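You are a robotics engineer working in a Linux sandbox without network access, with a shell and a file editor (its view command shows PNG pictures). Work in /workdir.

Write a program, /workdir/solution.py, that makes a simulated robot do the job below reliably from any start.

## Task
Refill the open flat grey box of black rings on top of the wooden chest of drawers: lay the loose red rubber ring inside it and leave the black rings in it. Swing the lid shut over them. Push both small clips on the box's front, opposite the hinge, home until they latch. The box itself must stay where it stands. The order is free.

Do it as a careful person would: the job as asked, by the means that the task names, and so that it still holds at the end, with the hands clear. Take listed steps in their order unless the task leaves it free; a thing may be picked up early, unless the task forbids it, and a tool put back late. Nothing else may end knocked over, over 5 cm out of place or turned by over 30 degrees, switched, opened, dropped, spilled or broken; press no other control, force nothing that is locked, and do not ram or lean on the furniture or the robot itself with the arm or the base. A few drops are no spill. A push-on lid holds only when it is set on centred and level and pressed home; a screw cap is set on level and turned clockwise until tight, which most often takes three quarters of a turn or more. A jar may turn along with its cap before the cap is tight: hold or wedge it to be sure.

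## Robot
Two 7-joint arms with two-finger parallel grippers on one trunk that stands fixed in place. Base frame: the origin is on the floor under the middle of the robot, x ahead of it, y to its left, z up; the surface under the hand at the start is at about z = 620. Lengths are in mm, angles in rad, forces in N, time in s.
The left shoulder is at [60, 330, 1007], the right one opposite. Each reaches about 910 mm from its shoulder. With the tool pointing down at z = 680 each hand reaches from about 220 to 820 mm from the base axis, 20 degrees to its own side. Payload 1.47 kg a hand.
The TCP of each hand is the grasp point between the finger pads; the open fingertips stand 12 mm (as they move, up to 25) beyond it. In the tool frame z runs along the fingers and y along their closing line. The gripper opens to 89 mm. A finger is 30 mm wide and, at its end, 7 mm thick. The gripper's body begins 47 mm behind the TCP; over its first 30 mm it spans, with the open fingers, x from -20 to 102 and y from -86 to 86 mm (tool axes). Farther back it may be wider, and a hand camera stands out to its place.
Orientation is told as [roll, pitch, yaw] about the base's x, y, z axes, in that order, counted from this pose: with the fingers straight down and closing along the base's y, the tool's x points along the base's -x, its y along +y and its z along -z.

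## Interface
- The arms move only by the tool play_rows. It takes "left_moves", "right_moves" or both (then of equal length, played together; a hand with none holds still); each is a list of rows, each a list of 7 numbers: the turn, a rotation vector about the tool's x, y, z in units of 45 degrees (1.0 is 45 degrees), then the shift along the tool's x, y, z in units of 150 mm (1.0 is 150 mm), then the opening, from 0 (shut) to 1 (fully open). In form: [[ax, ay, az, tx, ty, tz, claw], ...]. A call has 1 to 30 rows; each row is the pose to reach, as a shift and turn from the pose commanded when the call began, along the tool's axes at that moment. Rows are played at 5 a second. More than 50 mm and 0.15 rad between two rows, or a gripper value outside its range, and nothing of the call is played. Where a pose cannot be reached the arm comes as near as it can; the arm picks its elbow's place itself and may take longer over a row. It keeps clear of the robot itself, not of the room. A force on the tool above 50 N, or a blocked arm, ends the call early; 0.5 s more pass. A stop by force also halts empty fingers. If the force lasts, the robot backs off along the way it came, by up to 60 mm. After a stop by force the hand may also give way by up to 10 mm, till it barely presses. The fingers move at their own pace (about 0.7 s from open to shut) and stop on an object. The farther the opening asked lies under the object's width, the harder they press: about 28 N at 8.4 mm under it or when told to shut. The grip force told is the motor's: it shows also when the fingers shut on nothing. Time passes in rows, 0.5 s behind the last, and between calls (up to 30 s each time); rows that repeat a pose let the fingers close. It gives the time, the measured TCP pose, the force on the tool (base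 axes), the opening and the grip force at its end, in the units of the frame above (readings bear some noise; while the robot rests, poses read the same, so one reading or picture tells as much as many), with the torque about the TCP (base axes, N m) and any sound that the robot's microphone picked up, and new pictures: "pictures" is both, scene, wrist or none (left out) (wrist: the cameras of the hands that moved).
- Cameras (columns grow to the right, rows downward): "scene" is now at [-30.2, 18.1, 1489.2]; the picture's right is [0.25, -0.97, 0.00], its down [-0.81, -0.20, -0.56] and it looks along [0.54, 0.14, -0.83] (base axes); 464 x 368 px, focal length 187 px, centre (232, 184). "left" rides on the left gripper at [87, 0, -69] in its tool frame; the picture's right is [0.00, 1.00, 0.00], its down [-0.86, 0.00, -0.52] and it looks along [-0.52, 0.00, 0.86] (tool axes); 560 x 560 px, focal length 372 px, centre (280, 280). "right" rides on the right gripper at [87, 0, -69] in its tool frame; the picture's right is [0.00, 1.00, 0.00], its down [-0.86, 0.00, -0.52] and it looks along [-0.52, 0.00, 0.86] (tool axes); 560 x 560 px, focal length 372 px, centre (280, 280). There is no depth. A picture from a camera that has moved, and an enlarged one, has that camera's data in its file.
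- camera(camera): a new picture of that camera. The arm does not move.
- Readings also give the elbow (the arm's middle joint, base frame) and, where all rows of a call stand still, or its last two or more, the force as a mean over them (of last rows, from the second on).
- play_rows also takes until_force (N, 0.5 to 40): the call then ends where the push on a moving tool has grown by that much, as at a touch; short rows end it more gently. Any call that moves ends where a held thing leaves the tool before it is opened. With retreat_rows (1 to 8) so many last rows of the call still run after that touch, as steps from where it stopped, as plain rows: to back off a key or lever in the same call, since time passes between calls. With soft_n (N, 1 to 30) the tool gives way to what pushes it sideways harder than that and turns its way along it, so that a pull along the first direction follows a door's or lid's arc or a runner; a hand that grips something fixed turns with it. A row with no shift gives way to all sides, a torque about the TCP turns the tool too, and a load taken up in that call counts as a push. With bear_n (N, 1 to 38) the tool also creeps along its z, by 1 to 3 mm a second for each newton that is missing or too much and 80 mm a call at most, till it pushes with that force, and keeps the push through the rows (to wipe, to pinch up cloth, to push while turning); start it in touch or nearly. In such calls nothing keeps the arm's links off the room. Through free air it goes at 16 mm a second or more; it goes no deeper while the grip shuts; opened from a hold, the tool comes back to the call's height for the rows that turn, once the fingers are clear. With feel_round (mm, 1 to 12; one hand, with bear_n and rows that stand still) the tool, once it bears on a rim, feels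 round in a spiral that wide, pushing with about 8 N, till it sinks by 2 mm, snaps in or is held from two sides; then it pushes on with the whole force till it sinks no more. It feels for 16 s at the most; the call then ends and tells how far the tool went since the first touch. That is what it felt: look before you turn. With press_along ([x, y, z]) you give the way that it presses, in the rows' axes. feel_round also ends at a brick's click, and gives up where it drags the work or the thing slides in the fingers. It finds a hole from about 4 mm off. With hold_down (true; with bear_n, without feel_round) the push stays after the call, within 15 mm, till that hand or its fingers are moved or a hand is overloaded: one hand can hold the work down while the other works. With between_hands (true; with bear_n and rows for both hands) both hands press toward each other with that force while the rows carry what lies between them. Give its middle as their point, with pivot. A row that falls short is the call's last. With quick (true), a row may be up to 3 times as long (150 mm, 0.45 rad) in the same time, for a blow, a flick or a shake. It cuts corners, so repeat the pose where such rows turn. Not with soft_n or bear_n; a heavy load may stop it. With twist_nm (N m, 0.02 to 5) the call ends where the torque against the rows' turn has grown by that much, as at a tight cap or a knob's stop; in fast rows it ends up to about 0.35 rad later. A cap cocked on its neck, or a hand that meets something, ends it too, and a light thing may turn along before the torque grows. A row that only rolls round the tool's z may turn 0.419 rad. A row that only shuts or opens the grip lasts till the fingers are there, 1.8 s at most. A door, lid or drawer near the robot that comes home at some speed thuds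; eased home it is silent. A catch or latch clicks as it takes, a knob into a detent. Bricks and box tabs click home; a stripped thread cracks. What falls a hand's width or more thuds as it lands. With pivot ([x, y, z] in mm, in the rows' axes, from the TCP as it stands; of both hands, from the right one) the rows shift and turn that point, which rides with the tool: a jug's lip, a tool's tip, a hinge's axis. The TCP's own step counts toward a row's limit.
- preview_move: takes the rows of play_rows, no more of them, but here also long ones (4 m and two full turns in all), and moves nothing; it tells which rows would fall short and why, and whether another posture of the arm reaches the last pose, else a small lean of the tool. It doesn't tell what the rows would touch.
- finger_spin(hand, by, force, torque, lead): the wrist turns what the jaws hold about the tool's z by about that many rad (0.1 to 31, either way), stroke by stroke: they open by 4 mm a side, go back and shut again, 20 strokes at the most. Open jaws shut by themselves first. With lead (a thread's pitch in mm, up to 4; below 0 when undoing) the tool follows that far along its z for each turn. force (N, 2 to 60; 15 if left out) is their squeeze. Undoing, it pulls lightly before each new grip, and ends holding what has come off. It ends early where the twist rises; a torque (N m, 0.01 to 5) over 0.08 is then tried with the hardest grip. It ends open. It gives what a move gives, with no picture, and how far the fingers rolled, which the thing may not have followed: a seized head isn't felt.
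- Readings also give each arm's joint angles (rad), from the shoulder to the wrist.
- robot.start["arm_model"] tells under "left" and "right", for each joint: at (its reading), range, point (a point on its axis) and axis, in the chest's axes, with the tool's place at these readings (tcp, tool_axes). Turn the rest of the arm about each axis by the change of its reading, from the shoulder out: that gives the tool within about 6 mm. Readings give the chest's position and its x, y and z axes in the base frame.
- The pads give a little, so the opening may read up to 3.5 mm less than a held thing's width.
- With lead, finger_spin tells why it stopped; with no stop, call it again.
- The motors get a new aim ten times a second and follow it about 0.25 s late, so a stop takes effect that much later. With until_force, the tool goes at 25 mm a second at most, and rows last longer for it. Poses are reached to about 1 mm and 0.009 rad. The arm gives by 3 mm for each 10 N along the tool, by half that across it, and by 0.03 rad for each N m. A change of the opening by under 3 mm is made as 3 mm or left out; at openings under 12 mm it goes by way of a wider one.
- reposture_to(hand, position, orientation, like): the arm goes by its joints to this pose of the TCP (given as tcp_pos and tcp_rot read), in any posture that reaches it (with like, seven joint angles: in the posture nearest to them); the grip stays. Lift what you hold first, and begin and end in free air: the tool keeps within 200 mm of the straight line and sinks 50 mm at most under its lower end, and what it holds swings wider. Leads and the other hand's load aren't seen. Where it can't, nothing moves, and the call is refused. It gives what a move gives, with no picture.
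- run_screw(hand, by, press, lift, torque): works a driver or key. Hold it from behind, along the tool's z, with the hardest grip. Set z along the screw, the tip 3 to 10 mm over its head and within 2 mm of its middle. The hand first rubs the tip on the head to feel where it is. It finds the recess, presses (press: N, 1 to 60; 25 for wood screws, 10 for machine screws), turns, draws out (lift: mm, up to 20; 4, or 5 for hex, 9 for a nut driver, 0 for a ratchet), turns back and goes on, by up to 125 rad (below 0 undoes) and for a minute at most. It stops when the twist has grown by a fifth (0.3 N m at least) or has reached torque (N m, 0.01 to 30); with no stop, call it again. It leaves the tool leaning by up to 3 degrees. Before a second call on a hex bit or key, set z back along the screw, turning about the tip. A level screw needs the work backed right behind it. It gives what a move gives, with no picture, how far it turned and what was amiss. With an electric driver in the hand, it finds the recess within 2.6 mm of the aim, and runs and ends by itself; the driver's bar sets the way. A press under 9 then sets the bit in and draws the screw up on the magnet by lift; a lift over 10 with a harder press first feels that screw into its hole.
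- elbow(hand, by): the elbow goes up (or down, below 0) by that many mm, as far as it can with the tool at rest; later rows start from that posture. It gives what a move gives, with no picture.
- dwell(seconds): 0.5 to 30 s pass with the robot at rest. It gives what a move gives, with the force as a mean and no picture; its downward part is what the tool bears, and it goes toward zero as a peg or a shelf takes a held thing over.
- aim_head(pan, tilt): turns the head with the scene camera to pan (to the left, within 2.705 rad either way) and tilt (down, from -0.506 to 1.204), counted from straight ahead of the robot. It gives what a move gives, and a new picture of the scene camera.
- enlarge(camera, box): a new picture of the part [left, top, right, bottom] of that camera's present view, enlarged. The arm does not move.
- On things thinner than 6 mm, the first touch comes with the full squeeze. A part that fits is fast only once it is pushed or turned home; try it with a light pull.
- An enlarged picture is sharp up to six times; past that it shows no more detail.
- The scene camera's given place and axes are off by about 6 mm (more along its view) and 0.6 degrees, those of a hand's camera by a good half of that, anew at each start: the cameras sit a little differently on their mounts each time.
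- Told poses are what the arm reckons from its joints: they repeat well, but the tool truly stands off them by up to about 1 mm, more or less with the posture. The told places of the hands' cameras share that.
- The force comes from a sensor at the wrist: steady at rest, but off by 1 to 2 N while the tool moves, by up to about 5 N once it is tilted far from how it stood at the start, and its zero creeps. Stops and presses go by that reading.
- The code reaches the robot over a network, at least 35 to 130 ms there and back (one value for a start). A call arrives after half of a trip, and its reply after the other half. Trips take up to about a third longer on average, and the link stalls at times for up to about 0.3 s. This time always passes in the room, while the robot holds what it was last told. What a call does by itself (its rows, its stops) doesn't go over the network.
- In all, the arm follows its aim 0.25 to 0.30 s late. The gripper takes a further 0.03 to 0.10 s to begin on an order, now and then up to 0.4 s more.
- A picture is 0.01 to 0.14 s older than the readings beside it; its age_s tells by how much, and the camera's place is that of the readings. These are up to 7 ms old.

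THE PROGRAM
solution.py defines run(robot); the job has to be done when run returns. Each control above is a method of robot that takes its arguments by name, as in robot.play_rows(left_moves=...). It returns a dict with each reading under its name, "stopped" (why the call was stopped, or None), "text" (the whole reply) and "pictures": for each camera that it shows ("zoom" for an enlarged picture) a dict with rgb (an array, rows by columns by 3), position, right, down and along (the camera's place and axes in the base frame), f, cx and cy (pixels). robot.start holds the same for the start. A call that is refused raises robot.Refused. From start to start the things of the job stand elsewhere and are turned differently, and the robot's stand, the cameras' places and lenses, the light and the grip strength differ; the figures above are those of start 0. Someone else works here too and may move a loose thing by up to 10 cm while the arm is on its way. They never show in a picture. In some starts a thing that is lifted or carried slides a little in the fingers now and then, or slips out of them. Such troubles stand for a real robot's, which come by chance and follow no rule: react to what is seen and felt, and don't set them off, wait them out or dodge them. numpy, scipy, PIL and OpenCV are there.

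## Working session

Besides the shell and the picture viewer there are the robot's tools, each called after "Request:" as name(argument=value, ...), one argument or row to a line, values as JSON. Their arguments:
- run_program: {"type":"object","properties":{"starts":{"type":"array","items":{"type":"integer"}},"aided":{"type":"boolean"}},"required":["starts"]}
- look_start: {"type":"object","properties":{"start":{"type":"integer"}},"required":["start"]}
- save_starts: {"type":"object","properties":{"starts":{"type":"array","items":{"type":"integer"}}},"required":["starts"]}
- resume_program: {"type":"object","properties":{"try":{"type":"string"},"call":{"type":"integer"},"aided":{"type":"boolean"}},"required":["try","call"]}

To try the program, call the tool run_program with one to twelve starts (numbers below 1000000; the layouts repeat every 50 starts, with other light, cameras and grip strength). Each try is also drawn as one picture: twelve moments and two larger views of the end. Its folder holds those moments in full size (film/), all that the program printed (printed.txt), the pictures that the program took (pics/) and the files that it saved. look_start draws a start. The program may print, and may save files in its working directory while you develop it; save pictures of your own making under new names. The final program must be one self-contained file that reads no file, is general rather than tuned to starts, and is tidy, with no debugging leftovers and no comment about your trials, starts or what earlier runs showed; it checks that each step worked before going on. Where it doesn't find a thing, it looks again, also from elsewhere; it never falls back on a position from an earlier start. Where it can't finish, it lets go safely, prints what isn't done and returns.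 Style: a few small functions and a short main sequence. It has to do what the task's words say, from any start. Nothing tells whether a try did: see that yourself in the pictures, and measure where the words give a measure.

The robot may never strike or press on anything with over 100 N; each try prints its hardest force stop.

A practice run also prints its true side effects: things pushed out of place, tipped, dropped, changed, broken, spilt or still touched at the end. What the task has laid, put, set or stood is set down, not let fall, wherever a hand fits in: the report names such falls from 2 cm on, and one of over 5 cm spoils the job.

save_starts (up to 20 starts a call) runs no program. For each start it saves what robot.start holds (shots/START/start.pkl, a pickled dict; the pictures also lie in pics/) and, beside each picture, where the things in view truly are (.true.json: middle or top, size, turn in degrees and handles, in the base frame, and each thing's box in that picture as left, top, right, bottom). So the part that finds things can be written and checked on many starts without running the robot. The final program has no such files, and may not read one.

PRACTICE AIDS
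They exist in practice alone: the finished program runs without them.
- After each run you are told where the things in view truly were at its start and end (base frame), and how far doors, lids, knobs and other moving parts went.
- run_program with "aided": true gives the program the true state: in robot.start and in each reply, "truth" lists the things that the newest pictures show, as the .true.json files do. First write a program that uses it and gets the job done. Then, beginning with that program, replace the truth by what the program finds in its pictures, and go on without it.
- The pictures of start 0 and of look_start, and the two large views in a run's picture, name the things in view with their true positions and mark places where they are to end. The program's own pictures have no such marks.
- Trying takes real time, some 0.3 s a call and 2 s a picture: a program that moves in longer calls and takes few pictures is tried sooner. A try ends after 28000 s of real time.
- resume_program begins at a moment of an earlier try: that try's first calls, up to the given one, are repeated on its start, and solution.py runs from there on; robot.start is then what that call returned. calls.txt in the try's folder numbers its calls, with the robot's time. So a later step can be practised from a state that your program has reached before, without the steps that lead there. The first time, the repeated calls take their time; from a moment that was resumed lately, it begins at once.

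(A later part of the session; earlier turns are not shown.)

View /workdir/v/a.png

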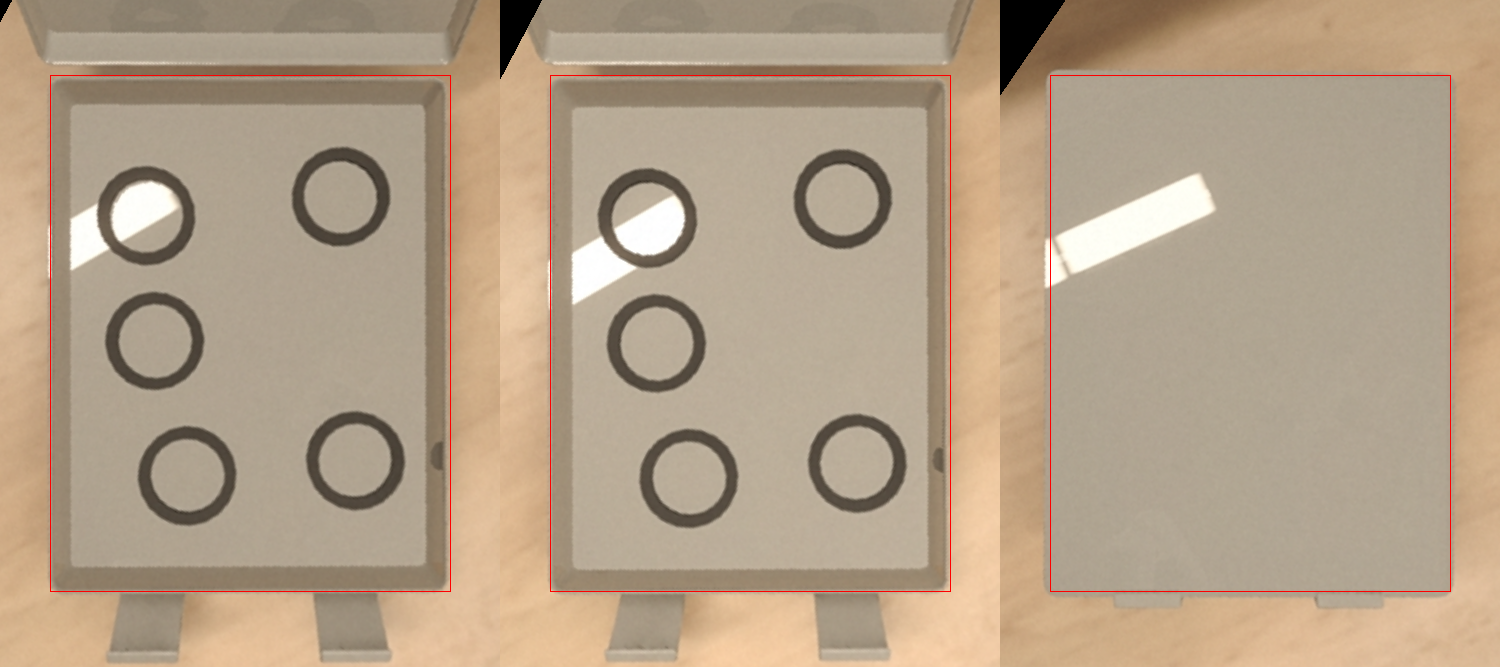

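```bash
cd /workdir && cat dev.py
```

```text
"""Lay the red ring in the grey box, swing its lid shut and latch both clips.

Lengths are in mm and angles in rad. The box's own axes are u (from the clips
to the hinge), v (to the left) and the height above the table.
"""
import cv2
import numpy as np
from scipy import ndimage, optimize
from scipy.spatial.transform import Rotation

UP = np.array([0.0, 0.0, 1.0])
TOOL_DOWN = np.diag([-1.0, 1.0, -1.0])
CAMERA_ON_TOOL = np.array([87.0, 0.0, -69.0])
FINGERTIPS = 24.0               # how far shut fingers stand beyond the TCP

TABLE = 620.0
TABLE_MIDDLE = np.array([600.0, 0.0, TABLE])
TRAY = (151.0, 116.0, 40.0)     # half length, half width and height of the open box
LID = (155.0, 120.0, 66.0)      # the same with the lid shut
HINGE = 159.0                   # u of the hinge, which is level with the tray's rim
LID_LENGTH = 314.0
CLIPS = {"right": -60.0, "left": 60.0}
RING_RADIUS = 19.5              # to the middle of its wall

VIEW_HEIGHT = 430.0             # of the camera, over the table
SAFE_HEIGHT = 310.0             # of the fingertips, to travel and to turn
CARRY_HEIGHT = 165.0            # of the fingertips, with the ring
LOOKOUTS = [(400, -300), (600, -300), (400, 0), (450, 250), (650, 0)]


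class Failed(Exception):
    """A step did not work and trying again did not help."""


# ---------------------------------------------------------------- geometry

def unit(vector):
    return vector / np.linalg.norm(vector)


def level(heading):
    return np.array([np.cos(heading), np.sin(heading), 0.0])


def bearing(vector):
    return np.arctan2(vector[1], vector[0])


def apart(one, other):
    return np.hypot(one[0] - other[0], one[1] - other[1])


def above(point, height):
    return np.array([point[0], point[1], TABLE + height])


def fingertips(opening):
    """How far the fingertips stand beyond the TCP; the fingers swing on 55 mm links."""
    return np.sqrt(55.0 ** 2 - (opening / 2 - 9.0) ** 2) - 30.0


def tool_axes(z, x):
    """Tool axes with the fingers along z and the camera as near to x as can be."""
    z = unit(z)
    x = unit(x - z * (x @ z))
    return np.column_stack([x, np.cross(z, x), z])


class Box:
    """Where the box stands, and whether its lid is down."""

    def __init__(self, x, y, yaw, shut=False):
        self.centre, self.yaw, self.shut = np.array([x, y, TABLE]), yaw, shut
        self.u, self.v = level(yaw), level(yaw + np.pi / 2)
        self.axes = np.array([self.u, self.v, UP])

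    def at(self, u, v, height):
        return self.centre + np.stack(np.broadcast_arrays(u, v, height), -1) @ self.axes

    def on_lid(self, angle, radius, v, outward=0.0):
        """A point of the raised lid, by its distance from the hinge and from the lid's rim."""
        return self.at(HINGE - radius * np.cos(angle) + outward * np.sin(angle), v,
                       TRAY[2] + radius * np.sin(angle) + outward * np.cos(angle))

    def holds(self, point):
        return bool(np.all(np.abs(self.axes @ (point - self.centre))[:2] < TRAY[:2]))


# ------------------------------------------------------------------ seeing

def sample(picture, image, points, outside=0.0):
    """The values of an image, pixel for pixel like the picture, at base-frame points."""
    offset = points - picture["position"]
    scale = picture["f"] / np.maximum(offset @ picture["along"], 1e-3)
    column = picture["cx"] - 0.5 + scale * (offset @ picture["right"])
    row = picture["cy"] - 0.5 + scale * (offset @ picture["down"])
    return ndimage.map_coordinates(image, [row, column], order=1, cval=outside)


def grid(centre, half, step, height):
    """Points on a level square, indexed by their steps in x and in y."""
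    steps = np.arange(-half, half + step / 2, step)
    x, y = np.meshgrid(centre[0] + steps, centre[1] + steps, indexing="ij")
    return np.dstack([x, y, np.full_like(x, TABLE + height)])


def peak(scores):
    return np.unravel_index(np.argmax(scores), scores.shape)


def tones(picture):
    """Lightness, warmth and redness of each pixel, as log ratios against the wood's."""
    smooth = cv2.GaussianBlur(picture["rgb"].astype(np.float32), (0, 0), 0.7)
    red, green, blue = np.log(smooth + 8).transpose(2, 0, 1)
    images = [red, red - blue, red - green]
    table = grid(TABLE_MIDDLE, 400, 8, 0)
    seen = np.array([sample(picture, image, table, -9.0).ravel() for image in images])
    seen = seen[:, seen[0] > 0]
    wood = np.median(seen[:, seen[0] >= np.percentile(seen[0], 80)], axis=1)
    return [image - value for image, value in zip(images, wood)]


def greyness(picture):
    """1 on the box's grey, -1 on wood, 0 where it is too dark to tell."""
    lightness, warmth, _ = tones(picture)
    return np.clip(-1 - warmth / 0.08, -1, 1) * (lightness > -0.8)


def contrast(picture, image, edges, band):
    """By how much an image rises across some edges; edges(out) gives their points that far outside."""
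    out = np.linspace(-band, band, 10)[:, None]
    return np.mean(np.sign(out) * sample(picture, image, edges(out)))


def align(picture, image, edges, guess, scale, bands):
    """The pose near guess that lays edges(pose, out) on the image's, and the contrast there."""
    for band in bands:
        fit = optimize.minimize(lambda pose: -contrast(picture, image, lambda out: edges(pose, out), band),
                                guess, method="Nelder-Mead",
                                options={"initial_simplex": [guess, *(guess + np.diag(scale) * band / 2)]})
        guess = fit.x
    return guess, -fit.fun


def camera_offset(picture, position, axes):
    """How far the camera sits off its told place, in tool axes, from where the open fingers show."""
    finger = np.array([(x, 44.5, 10.3, 0, -1, 0) for x in range(-9, 10, 2)]
                      + [(-15, 44.6, z, 0, -1, 0) for z in range(-14, 5, 2)]
                      + [(15, 51.8, z, 0, 1, 0) for z in range(-1, 8)]
                      + [(14.8, y, 10.3, 1, 0, 0) for y in np.linspace(48, 51, 8)])
    outline = np.vstack([finger, finger * [1, -1, 1, 1, -1, 1]])

    def edges(offset, out):
        return position + (outline[:, :3] + out[..., None] * outline[:, 3:] - offset) @ axes.T

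    lightness = np.clip(tones(picture)[0], -1.2, -0.6) / 0.3
    return align(picture, lightness, edges, np.zeros(3), [1, 1, 1], (8, 3, 1))


def box_template(yaw, step):
    """Weights for a top view: grey inside the box, wood before it and beside it."""
    u, v, _ = np.moveaxis(grid((0, 0), 240, step, 0) @ Box(0, 0, yaw).axes.T, 2, 0)
    inside = (abs(u) < TRAY[0]) & (abs(v) < TRAY[1])
    around = (-TRAY[0] - 40 < u) & (u < TRAY[0]) & (abs(v) < TRAY[1] + 40) & ~inside
    return (inside / inside.sum() - around / around.sum()).astype(np.float32) / 2


def spot_box(pictures, known=None):
    """The rough place of the box, turned about as it was when last seen; None if not in view."""
    step = 5
    yaws = known.yaw + np.linspace(-0.6, 0.6, 19) if known else np.linspace(-np.pi, np.pi, 90)
    points = grid(TABLE_MIDDLE, 700, step, TRAY[2])
    view = np.mean([sample(p, greyness(p), points) for p in pictures], 0).astype(np.float32)
    scores = np.array([cv2.filter2D(view, -1, box_template(yaw, step), borderType=cv2.BORDER_CONSTANT)
                       for yaw in yaws])
    turn, i, j = peak(scores)
    print("  spot", points[i, j, :2], round(np.degrees(yaws[turn])), round(float(scores.max()), 2))  # DBG
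    return Box(*points[i, j, :2], yaws[turn]) if scores.max() > 0.4 else None


def tray_floor(picture, box):
    """Points on the tray's floor, and which of them look black."""
    points = box.at(*np.mgrid[-140:141:2, -106:107:2], 6)
    return points, sample(picture, tones(picture)[0], points) < -0.8


def see_box(picture, known):
    """The box, fitted to its front and side edges in a view from above; None if they don't show."""
    rough = spot_box([picture], known)
    if rough is None:
        return None
    shut = tray_floor(picture, rough)[1].mean() < 0.02
    length, width, height = LID if shut else TRAY
    u, v, out_u, out_v = np.transpose(
        [(u, side * width, 0, side) for u in range(-140, 130, 5) for side in (-1, 1)]
        + [(-length, v, -1, 0) for v in np.r_[-105:-85:2, -34:35:2, 86:106:2]])

    def edges(pose, out):
        return Box(*pose).at(u + out * out_u, v + out * out_v, height)

    lightness, warmth, _ = tones(picture)
    wood = np.clip(lightness + warmth, -0.5, 0.1)
    pose, step = align(picture, wood, edges, [*rough.centre[:2], rough.yaw], [1, 1, 0.01], (32, 12, 4))
    print("  fit", np.round(pose[:2], 1), round(np.degrees(pose[2]), 2), round(step, 3), "dark", round(tray_floor(picture, rough)[1].mean(), 3))  # DBG
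    return Box(*pose, shut) if step > 0.04 else None


def free_spot(picture, box):
    """The point of the tray's floor farthest from the black rings and the walls, as (u, v)."""
    points, black = tray_floor(picture, box)
    room = ndimage.distance_transform_edt(np.pad(~black, 1))[1:-1, 1:-1]
    print("  free", (box.axes @ (points[peak(room)] - box.centre))[:2].round(), 2 * room.max().round())  # DBG
    return (box.axes @ (points[peak(room)] - box.centre))[:2]


def lid_angle(picture, box):
    """How far the lid stands open, from its outline in a view from the right."""
    radius = np.arange(40, LID_LENGTH - 10, 4)
    wood = -greyness(picture)

    def outline(angle):
        return lambda out: np.hstack([box.on_lid(angle, radius, -LID[1], LID[2] - TRAY[2] + out),
                                      box.on_lid(angle, radius, LID[1], -out)])

    angles = np.radians(np.arange(80, 130, 0.5))
    scores = [contrast(picture, wood, outline(angle), 10) for angle in angles]
    print("  lid", np.degrees(angles[np.argmax(scores)]).round(1), round(max(scores), 2))  # DBG
    return angles[np.argmax(scores)]


def clip_sticks_out(picture, box, v):
    """Whether a clip stands off the box's front, in a view from above."""
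    points = box.at(*np.meshgrid(np.linspace(-180, -172, 5), np.linspace(v - 12, v + 12, 9)), 60)
    print("  clip", v, round(float(sample(picture, greyness(picture), points).mean()), 2))  # DBG
    return sample(picture, greyness(picture), points).mean() > -0.2


def see_ring(picture, least=0.6):
    """The middle of the red ring, if that share of its wall shows at least; else None."""
    step = 1.5
    points = grid(TABLE_MIDDLE, 560, step, 4)
    red = sample(picture, np.clip(tones(picture)[2], -0.1, 0.5), points)
    share = 0
    for way in map(level, np.linspace(0, 2 * np.pi, 24, endpoint=False)):
        hole, wall, beside = (np.roll(red, np.rint(-way[:2] * radius / step).astype(int), (0, 1))
                              for radius in (RING_RADIUS - 10, RING_RADIUS, RING_RADIUS + 10))
        share = share + np.clip((wall - np.maximum(hole, beside)) / 0.2, -0.5, 1) / 24
    print("  ring", points[peak(ndimage.gaussian_filter(share, 1.2))][:2], round(float(share.max()), 2))  # DBG
    return points[peak(ndimage.gaussian_filter(share, 1.2))] if share.max() > least else None


def obstacles(picture, ring, box):
    """What stands on the table near the ring, as offsets from it, in a view from right above it."""
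    points = grid(ring, 330, 3, 0)
    lightness, warmth, _ = (sample(picture, image, points, -9.0) for image in tones(picture))
    wood = ndimage.binary_opening((lightness > -0.5) & (abs(warmth) < 0.08), iterations=2)
    parts, _ = ndimage.label(wood)
    top = parts == np.argmax(np.bincount(parts[wood]))
    table = cv2.fillConvexPoly(np.zeros(top.shape, np.uint8), cv2.convexHull(cv2.findNonZero(top.astype(np.uint8))), 1)
    things = ndimage.binary_erosion(table, iterations=3) & ~ndimage.binary_closing(wood)
    box_and_lid = box.at(*np.mgrid[-185:270:10, -120:121:10], 0).reshape(-1, 3)
    offsets = (np.vstack([points[things], box_and_lid]) - ring)[:, :2]
    cv2.imwrite("obst%d.png" % len(__import__("glob").glob("obst*.png")), (things * 128 + table * 64 + wood * 63).astype(np.uint8))  # DBG
    return offsets[np.hypot(*offsets.T) > 32]


def clearance(offsets, heading):
    """How far the gripper's body stays from these points with its camera towards heading."""
    x, y = offsets @ level(heading)[:2], offsets @ level(heading + np.pi / 2)[:2]
    return np.min(np.maximum.reduce([x - 102, -25 - x, abs(y) - 86]))


# ------------------------------------------------------------------ moving

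class Arm:
    """One arm, moved through poses (TCP position, tool axes) given in the base frame."""

    def __init__(self, robot, hand):
        self.robot, self.hand = robot, hand
        self.side = 1 if hand == "left" else -1
        self.shoulder = np.add(robot.start["chest position"], [60, 330 * self.side, 0])
        self.opening = 89.0
        self.camera_offset, self.offset_contrast = np.zeros(3), 0.5
        self.read(robot.start)

    def read(self, reply):
        self.reply = reply
        self.position = np.array(reply[self.hand + "_tcp_pos"])
        self.axes = Rotation.from_euler("xyz", reply[self.hand + "_tcp_rot"]).as_matrix() @ TOOL_DOWN
        self.force = np.array(reply[self.hand + "_contact_force"])
        self.width = reply[self.hand + "_gripper_width"]
        self.tip = self.position + FINGERTIPS * self.axes[:, 2]
        dbg(self, reply)  # DBG

    def row(self, position, axes, opening):
        turn = Rotation.from_matrix(self.axes.T @ axes).as_rotvec() / (np.pi / 4)
        shift = self.axes.T @ (position - self.position) / 150
        return np.r_[turn, shift, opening / 89].tolist()

    def play(self, way, step=40.0, rest=1, **options):
        """Go through the poses in straight lines; False if a touch or a slip stopped the arm."""
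        poses, start, start_axes = [], self.position, self.axes
        for goal, axes, self.opening in ((*pose, self.opening)[:3] for pose in way):
            turn = Rotation.from_matrix(start_axes.T @ axes).as_rotvec()
            count = 1 + int(max(np.linalg.norm(goal - start) / step, np.linalg.norm(turn) / 0.12))
            for share in np.arange(1, count + 1) / count:
                turned = start_axes @ Rotation.from_rotvec(turn * share).as_matrix()
                poses.append((start + (goal - start) * share, turned, self.opening))
            start, start_axes = goal, axes
        poses += poses[-1:] * rest
        for first in range(0, len(poses), 30):
            rows = [self.row(*pose) for pose in poses[first:first + 30]]
            self.read(self.robot.play_rows(**{self.hand + "_moves": rows}, **options))
            if self.reply["stopped"]:
                return False
        return True

    def shift(self, by, **options):
        return self.play([(self.position + by, self.axes)], **options)

    def grip(self, opening):
        self.opening = opening
        self.shift(0, rest=3)

    def rise(self, height=SAFE_HEIGHT):
        if self.tip[2] < TABLE + height - 20:
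            self.shift(UP * (TABLE + height - self.tip[2]))

    def outward(self, point):
        return bearing(point - self.shoulder)

    def hanging(self, tip, heading, lean=None):
        """The pose with the fingers down at tip, leant outwards as far as the reach needs."""
        if lean is None:
            lean = np.interp(apart(tip, self.shoulder), [690, 790], [0, 0.55])
        axes = tool_axes(level(self.outward(tip)) * np.sin(lean) - UP * np.cos(lean), level(heading))
        return tip - FINGERTIPS * axes[:, 2], axes

    def travel(self, position, axes):
        """Go to a pose with the fingers down, turning so that the camera never passes the shoulder."""
        first, last = ((bearing(a[:, 0]) - self.outward(p) + np.pi) % (2 * np.pi) - np.pi
                       for p, a in ((self.position, self.axes), (position, axes)))
        way = []
        for share in (0.25, 0.5, 0.75):
            point = self.position + share * (position - self.position)
            fingers = self.axes[:, 2] + share * (axes[:, 2] - self.axes[:, 2])
            way.append((point, tool_axes(fingers, level(self.outward(point) + first + share * (last - first)))))
        return self.play(way + [(position, axes)])

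    def reposture(self, axes, like):
        """Turn the tool on the spot by way of the joints, into the posture nearest to like."""
        orientation = Rotation.from_matrix(axes @ TOOL_DOWN).as_euler("xyz")
        self.read(self.robot.reposture_to(hand=self.hand, position=self.position.tolist(),
                                          orientation=orientation.tolist(), like=like))

    def look(self):
        """A picture of the hand's camera, with the camera's place corrected."""
        picture = self.robot.camera(camera=self.hand)["pictures"][self.hand]
        if self.width > 88:
            offset, clear = camera_offset(picture, self.position, self.axes)
            print("  cam", offset.round(1), round(clear, 2))  # DBG
            if clear > self.offset_contrast:
                self.camera_offset, self.offset_contrast = offset, clear
        return {**picture, "position": picture["position"] + self.axes @ self.camera_offset}

    def look_down(self, place):
        """A picture from right above a place; close to the shoulder the camera turns aside."""
        camera = above(place, VIEW_HEIGHT)
        heading = self.outward(camera) + np.interp(apart(camera, self.shoulder), [350, 600], [1.8, 0])
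        axes = tool_axes(0.45 * level(heading) - UP, level(heading))
        self.rise()
        self.opening = 89.0
        self.travel(camera - axes @ CAMERA_ON_TOOL, axes)
        return self.look()

    def heard(self, sound):
        return sound in self.reply["text"]


# --------------------------------------------------------------- the steps

def search(arm, hints, see, middle, name):
    """Look down at the hinted places, then all over the table, until a thing is under the camera."""
    for place in [*hints, *LOOKOUTS]:
        for _ in range(3):
            picture = arm.look_down(place)
            thing = see(picture)
            if thing is None or apart(middle(thing), arm.shoulder) > 850:
                break
            if apart(middle(thing), place) < 45:
                return thing, picture
            place = middle(thing)
    raise Failed(f"{name} is not to be seen within reach")


def find_box(arm, known):
    hints = [known.centre] if known else []
    return search(arm, hints, lambda picture: see_box(picture, known), lambda box: box.centre, "the box")


def find_ring(arm, hints):
    return search(arm, hints, see_ring, lambda ring: ring, "the red ring")


def holding(arm):
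    return arm.opening < 30 and arm.width > arm.opening + 1.2


def pick_up(arm, ring, offsets):
    """Take the ring across its middle; False if it has gone or doesn't come along."""
    headings = arm.outward(ring) + np.linspace(-2.7, 2.7, 55)
    heading = max(headings, key=lambda h: min(clearance(offsets, h), 45) - abs(h - arm.outward(ring)))
    print("  heading", round(np.degrees(heading)), "clearance", round(clearance(offsets, heading)))  # DBG
    arm.opening = 70.0
    arm.travel(*arm.hanging(above(ring, SAFE_HEIGHT), heading))
    for height, options in ((220, {}), (45, {"until_force": 8})):
        if not arm.play([arm.hanging(above(ring, height), heading)], **options):
            return False
        seen = see_ring(arm.look())
        if seen is None or apart(seen, ring) > 18:
            return False
        ring = seen
    way = [arm.hanging(above(ring, height), heading) for height in (25, -12)]
    arm.play(way, step=4, until_force=3)
    if arm.tip[2] > TABLE + 12:
        return False
    floor = arm.position + (0.7 - fingertips(70)) * UP
    for opening in (63, 56, 48, 36, 22):    # the fingertips reach farther as they shut
        arm.play([(floor + fingertips(opening) * UP, arm.axes, opening)], rest=2)
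    return holding(arm) and arm.shift(30 * UP, step=10) and arm.shift((CARRY_HEIGHT - 30) * UP) and holding(arm)


def set_down(arm):
    """Lower the ring until it touches, and let go."""
    arm.shift(UP * (TABLE - 12 - arm.tip[2]), step=5, until_force=3)
    arm.shift(1.5 * UP)
    arm.grip(58.0)
    arm.shift(40 * UP, step=10)


def lay_in(arm, box, spot):
    """Carry the ring over the free spot and set it down there, unless it slips out on the way."""
    def over(height):
        tip = box.at(*spot, height)
        return arm.hanging(tip, arm.outward(tip))

    if arm.travel(*over(CARRY_HEIGHT)):
        box = see_box(arm.look(), box) or box
        if arm.play([over(CARRY_HEIGHT), over(55)], step=25) and holding(arm):
            set_down(arm)
    if holding(arm):
        set_down(arm)


def refill(arm, box, hints):
    """Bring the red ring into the box."""
    for _ in range(6):
        box, picture = find_box(arm, box)
        ring = see_ring(picture)
        if ring is not None and box.holds(ring):
            return box
        if box.shut:
            raise Failed("the lid is down")
        spot = free_spot(picture, box)
        ring, picture = find_ring(arm, hints if ring is None else [ring])
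        hints = [ring]
        if not box.holds(ring) and pick_up(arm, ring, obstacles(picture, ring, box)):
            lay_in(arm, box, spot)
    raise Failed("the ring can't be taken or doesn't stay in the fingers")


def fork(box, angle, opening):
    """The pose in which the jaws straddle the lid's right edge, with that edge on the lower pad."""
    dip = np.interp(angle, [0.1, 1.1], [0, 0.35])                           # within the lid's plane
    slant = np.interp(angle, [0.3, 1.1, 1.5, 1.7], [0.6, 0, 0, -0.17])      # out of it
    overlap = np.interp(angle, [1.5, 1.7], [26, 36])
    edge = box.on_lid(angle, 270, -LID[1])
    to_hinge = unit(box.on_lid(angle, 0, -LID[1]) - edge)
    inwards = edge - box.on_lid(angle, 270, -LID[1], 1)
    fingers = (np.cos(dip) * box.v + np.sin(dip) * to_hinge) * np.cos(slant) + np.sin(slant) * inwards
    axes = tool_axes(fingers, to_hinge)
    return edge - axes @ [0, opening / 2, fingertips(opening) - overlap], axes, opening


def lead_lid(arm, box, first):
    """Lead the lid from that angle down, closely held where it tips over, and slip out from under it."""
    angles = np.r_[np.linspace(first, 1.45, 8), np.arange(1.435, 1.25, -0.015), np.linspace(1.22, 0.12, 24)]
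    openings = np.interp(angles, [0.6, 1.1, 1.45, max(first, 1.46)], [89, 40, 40, 89])
    way = [fork(box, *pair) for pair in zip(angles, openings)]
    position, axes, _ = way[-1]
    if arm.play(way, step=15):
        arm.play([(position + out * box.v + down * UP, axes) for out, down in SLIP], step=SLIPSTEP)


SLIP, SLIPSTEP = ((-14, -6), (-24, -13), (-45, -13)), 12


def swing_lid(arm, box):
    """Turn the hand on its side, take the lid's right edge between the jaws and bring it down."""
    beside = box.at(80, -320, VIEW_HEIGHT - FINGERTIPS)
    arm.travel(*arm.hanging(beside, bearing(beside - box.at(200, -60, 0))))
    first = lid_angle(arm.look(), box) - 0.115
    position, axes, _ = fork(box, first, 89.0)
    arm.reposture(axes, like=[0.1, 0.4, 0, 1.9, 2.2, 0.5, 0.9])
    arm.play([(position - 80 * axes[:, 2], axes)])
    if arm.play([(position, axes)], step=10, until_force=10):
        lead_lid(arm, box, first)
    arm.shift(-80 * arm.axes[:, 2])
    arm.rise(VIEW_HEIGHT - FINGERTIPS)
    arm.reposture(tool_axes(-UP, level(arm.outward(arm.position))), like=[0.3, 0, 0, 2, 0, 1.2, 0])


def shut_lid(arm, box):
    for _ in range(3):
        swing_lid(arm, box)
        box, _ = find_box(arm, box)
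        if box.shut:
            return box
    raise Failed("the lid stays open")


def hold_box(arm, box, v):
    """Press on the lid in line with a clip; returns the shift that takes the push off again."""
    spot = box.at(-20, v, LID[2])
    outward = level(arm.outward(spot))
    spot -= outward * max(0, apart(spot, arm.shoulder) - 780)
    position, axes = arm.hanging(spot, bearing(outward), lean=0.5)
    arm.opening = 0.0
    arm.travel(position + 100 * UP, axes)
    arm.play([(position + 25 * UP, axes)])
    arm.shift(-35 * UP, step=5, until_force=3)
    print("  lid top", round(arm.tip[2] - TABLE, 1))  # DBG
    if abs(arm.tip[2] - spot[2]) > 9:
        raise Failed("the lid doesn't lie flat on the box")
    give = -8 * outward - 4 * box.u      # the arm bends outwards under the push
    arm.shift(give, step=2, rest=6, bear_n=30, hold_down=True, press_along=(-UP @ axes).tolist())
    return 15 * UP - give


def push_clip(arm, box, v):
    """Push a clip with the shut fingers until it clicks; False if it doesn't."""
    heading = bearing(box.v)
    arm.travel(*arm.hanging(box.at(-225, v, 220), heading))
    arm.play([arm.hanging(box.at(-215, v, 120), heading)])
    clicked = False
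    if arm.play([arm.hanging(box.at(-212, v, 51), heading)], until_force=6):
        arm.play([arm.hanging(box.at(-175, v, 51), heading)], step=4, until_force=4)
        for _ in range(30):
            clicked = arm.heard("click")
            if clicked or arm.force @ box.u < -38 or (arm.tip - box.centre) @ box.u > -160:
                break
            arm.shift(2 * box.u)
        print("  push", clicked, round(arm.force @ box.u, 1), round((arm.tip - box.centre) @ box.u, 1))  # DBG
        arm.shift(-35 * box.u, step=12)
    arm.rise(220)
    return clicked


def latch(left, right, box, v):
    """Latch one clip with the left hand while the right hand keeps the box from sliding."""
    for _ in range(3):
        release = hold_box(right, box, v)
        clicked = push_clip(left, box, v)
        right.shift(release, step=8, rest=0)
        right.rise()
        left.travel(*left.hanging(box.at(-280, 150, SAFE_HEIGHT), bearing(box.v)))
        box, picture = find_box(right, box)
        if not clip_sticks_out(picture, box, v) and clicked:
            return box
    raise Failed("the clip doesn't latch")


def park(arm):
    """Let go of the ring if it is still held, and take the hand up and aside."""
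    if holding(arm):
        set_down(arm)
    arm.rise()
    tip = above(arm.shoulder + [300, 70 * arm.side, 0], 450)
    arm.travel(*arm.hanging(tip, arm.outward(tip)))


def run(robot):
    left, right = Arm(robot, "left"), Arm(robot, "right")
    pictures = [robot.start["pictures"][name] for name in ("right", "left", "scene")]
    glimpses = [see_ring(picture, least) for least in (0.6, 0.3) for picture in pictures]
    hints = [ring for ring in glimpses if ring is not None and apart(ring, right.shoulder) < 780]
    to_do = ["lay the ring in the box", "shut the lid", *(f"latch the {name} clip" for name in CLIPS)]
    try:
        park(left)
        box = refill(right, spot_box(pictures), hints)
        to_do.pop(0)
        box = shut_lid(right, box)
        to_do.pop(0)
        left.grip(0.0)
        for v in CLIPS.values():
            box = latch(left, right, box, v)
            to_do.pop(0)
    except (Failed, robot.Refused) as trouble:
        print(f"Stopped: {trouble}. Not done: {', '.join(to_do)}.")
    park(right)
    park(left)


def dbg(arm, reply):  # DBG
    import inspect  # DBG
    names = [f.function for f in inspect.stack()[2:6]]  # DBG
    extra = [l for l in reply["text"].split("\n") if not l.startswith(("stopped", "left", "right", "chest", "head", "time_s"))]  # DBG
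    T = {t["name"][5:]: t.get("now", t["centre"][:3] + [t.get("yaw")]) for t in reply.get("truth", []) if t["name"].startswith(("seal", "sili"))}  # DBG
    print(f"{reply['time_s']:6.1f} {arm.hand[0]} {'<'.join(names):40s} tip {(arm.tip - TABLE * UP).round()} F {arm.force} w {arm.width}/{reply[arm.hand + '_grasp_force']} q {np.round(reply[arm.hand + '_joint angles'], 1)}", (reply["stopped"] or "")[:110], *extra)  # DBG
```

```bash
cd /workdir && cat t.py; echo ------; cat tr.py; echo -----; cat tools.py; echo ----; cat mm.py; ls runs; ls
```

```text
from tools import load
import solution as S, numpy as np
CT=np.array([[0,1,0],S.unit(np.array([-.856,0,-.517])),S.unit(np.array([-.517,0,.856]))])
def fixed(f,off=None):
    c=load(f); R=np.array([c['right'],c['down'],c['along']]).T@CT; p=c['position']-R@S.CAMERA_ON_TOOL
    d,q=S.camera_offset(c,p,R); print(f,'cam',d.round(1),round(q,2))
    return dict(c,position=c['position']+R@(d if off is None else off))
if __name__=='__main__':
  b=S.Box(619,0,np.radians(-30))
  for n in ('006','013','016','018','096','112','162'):
    c=fixed(f'runs/010_start11/pics/{n}_right.png'); S.see_box(c,b); S.see_ring(c)
  S.see_box(fixed('runs/010_start11/pics/086_right.png',np.array([-1,4.2,1])),b)
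  S.lid_angle(fixed('runs/010_start11/pics/098_right.png'),b)
  for a in (1.79,1.6,1.45,1.1,.6,.12):
    p,R,w=S.fork(b,a,89); print(a,(b.axes@(p+R@[0,44.5,12]-b.centre)).round(1),(b.axes@(p+R@[0,-44.5,12]-b.centre)).round(1),(b.axes@R[:,2]).round(2),(b.axes@R[:,1]).round(2))
------

def run(robot):
    arm = Arm(robot, "right")
    box = Box(631.9, 6.6, np.radians(-29.83))
    def tr(tag):
        r = robot.play_rows(right_moves=[[0,0,0,0,0,0,1]], pictures="both")
        print("   TRUE", tag, {t["name"][5:]: t.get("now", t["centre"][:3] + [t.get("yaw")]) for t in r["truth"] if t["name"] in ("seal box", "seal box lid")})
    angles = np.linspace(np.radians(106) - 0.13, 0.11, 20)
    position, axes = fork(box, angles[0])
    tr("start")
    arm.play([(position - 100 * axes[:, 2], axes)]); tr("pre")
    arm.play([(position, axes)], step=10, until_force=10); tr("in")
    for k in range(0, 20, 4):
        arm.play([fork(box, angle) for angle in angles[k:k+4]], step=15); tr(np.degrees(angles[k+3]).round())
    position, axes = fork(box, angles[-1])
    way = [(position + out * box.v + down * UP, axes) for out, down in ((-14, -1), (-24, -9), (-45, -9))]
    arm.play(way, step=12); tr("out")
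-----
import json,pickle,numpy as np,cv2
from lib0 import *
def load(f):
    d=json.load(open(f[:-4]+'.json')); d={k:(np.array(v) if isinstance(v,list) else v) for k,v in d.items()}
    d['rgb']=cv2.imread(f)[:,:,::-1].copy(); return d
def proj(c,P):
    D=np.asarray(P,float)-np.array(c['position']); z=D@np.array(c['along'])
    return np.stack([c['cx']+c['f']*(D@np.array(c['right']))/z,c['cy']+c['f']*(D@np.array(c['down']))/z],-1)
def ray(c,x,y): return unit(np.array(c['along'])+np.array(c['right'])*(x-c['cx'])/c['f']+np.array(c['down'])*(y-c['cy'])/c['f'])
def onz(c,x,y,z): d=ray(c,x,y); o=np.array(c['position']); return o+d*(z-o[2])/d[2]
def tri(obs):
    A=np.zeros((3,3));b=np.zeros(3)
    for c,x,y in obs:
        d=ray(c,x,y);M=np.eye(3)-np.outer(d,d);A+=M;b+=M@np.array(c['position'])
    return np.linalg.solve(A,b)
def truth(s):
    T={}
    for c in ['scene','right','left']:
        for t in json.load(open(f'shots/{s}/pics/000_{c}.true.json'))['things']: T[t['name']]=t
    return T
def start(s): return pickle.load(open(f'shots/{s}/start.pkl','rb'))
----
import sys,cv2,numpy as np
from mont import mont
out,cols,sz=sys.argv[1],int(sys.argv[2]),int(sys.argv[3])
ims=[]
for f in sys.argv[4:]:
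    i=cv2.imread(f); k=sz/max(i.shape[:2]); i=cv2.resize(i,None,fx=k,fy=k,interpolation=cv2.INTER_AREA if k<1 else cv2.INTER_CUBIC)
    c=np.zeros((sz,sz,3),np.uint8); c[:i.shape[0],:i.shape[1]]=i[:sz,:sz]
    p=f.split('/'); cv2.putText(c,(p[1][4:]+' ' if len(p)>2 else '')+p[-1][:-4],(3,14),0,.5,(0,255,255),1); ims.append(c)
cv2.imwrite(out,mont(ims,cols))
003_start7
004_start7
005_start7
006_start11
007_start11
008_start11
009_start11
010_start11
011_start11
dev.py
e1.py
e_old.py
kin.py
lib0.py
mm.py
mont.py
old_solution_e1.py
ov.py
pics
pp.sh
runs
shots
solution.py
start0
summ.py
t.py
t2.py
tools.py
tr.py
v
```

```bash
cd /workdir && sed -i 's/^TRAY = (151.0, 116.0, 40.0) /TRAY = (155.0, 120.0, 40.0) /; s/^LID = (155.0, 120.0, 66.0) /LID = (158.0, 123.0, 66.0) /; s/^LID_LENGTH = 314.0/LID_LENGTH = 317.0/' dev.py && grep -n "^TRAY\|^LID" dev.py && cp dev.py solution.py && python3 t.py
```

```text
18:TRAY = (155.0, 120.0, 40.0)     # half length, half width and height of the open box
19:LID = (158.0, 123.0, 66.0)      # the same with the lid shut
21:LID_LENGTH = 317.0
runs/010_start11/pics/006_right.png cam [ 1.3  4.3 -0.6] 0.67
  spot [595.  15.] -30 0.77
  fit [618.6   1. ] -29.87 0.152 dark 0.081
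  ring [353.5  47.5] 1.0
runs/010_start11/pics/013_right.png cam [ 1.1  4.3 -0.7] 0.8
  spot [590.  15.] -30 0.67
  fit [ 6.16e+02 -1.00e-01] -29.89 0.081 dark 0.087
  ring [352.  46.] 1.0
runs/010_start11/pics/016_right.png cam [ 1.   4.3 -0.7] 0.66
  spot [595.  15.] -30 0.53
  fit [610.4   6.1] -29.87 0.075 dark 0.153
  ring [353.5  47.5] 1.0
runs/010_start11/pics/018_right.png cam [ 1.3  4.3 -0.5] 0.69
  spot [595.  15.] -30 0.76
  fit [619.    0.9] -29.89 0.154 dark 0.084
  ring [353.5  47.5] 0.83
runs/010_start11/pics/096_right.png cam [ 1.4  4.3 -0.7] 0.7
  spot [605.  10.] -30 0.75
  fit [619.   1.] -29.88 0.153 dark 0.086
  ring [580. -29.] 1.0
runs/010_start11/pics/112_right.png cam [ 1.4  4.3 -0.7] 0.69
  spot [635.  45.] -22 0.74
  fit [672.1  34.9] -23.87 0.124 dark 0.0
  ring [ 362.5 -311. ] 0.35
runs/010_start11/pics/162_right.png cam [ 1.4  4.3 -0.9] 0.74
  spot [660.  50.] -26 0.78
  fit [675.6  38.1] -24.19 0.128 dark 0.0
  ring [ 427.  -270.5] 0.34
runs/010_start11/pics/086_right.png cam [-26.8  -0.   19.3] 0.06
  spot [615.   0.] -30 0.42
  fit [ 6.182e+02 -4.000e-01] -29.93 0.104 dark 0.107
runs/010_start11/pics/098_right.png cam [ 1.3  4.3 -1.1] 0.64
  lid 110.5 0.45
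1.79 [221.  -89.7 290.3] [ 306.5 -105.7  271.3] [ 0.09  0.93 -0.37] [-0.96  0.18  0.21]
1.6 [169.2 -94.  299.2] [ 257.8 -102.   296.6] [ 0.07  0.94 -0.34] [-1.    0.09  0.03]
1.45 [127.5 -98.6 299.2] [215.9 -98.6 309.9] [ 0.04  0.94 -0.34] [-0.99  0.   -0.12]
1.1 [ 40.6 -98.6 272.7] [119.9 -98.6 313.1] [ 0.16  0.94 -0.31] [-0.89  0.   -0.45]
0.6 [-65.7 -99.2 182.2] [-19.1 -66.1 250.4] [-0.07  0.92 -0.39] [-0.52 -0.37 -0.77]
0.12 [-110.7 -101.5   57.7] [-101.9  -51.3  130.7] [-0.06  0.83 -0.56] [-0.1  -0.56 -0.82]
```

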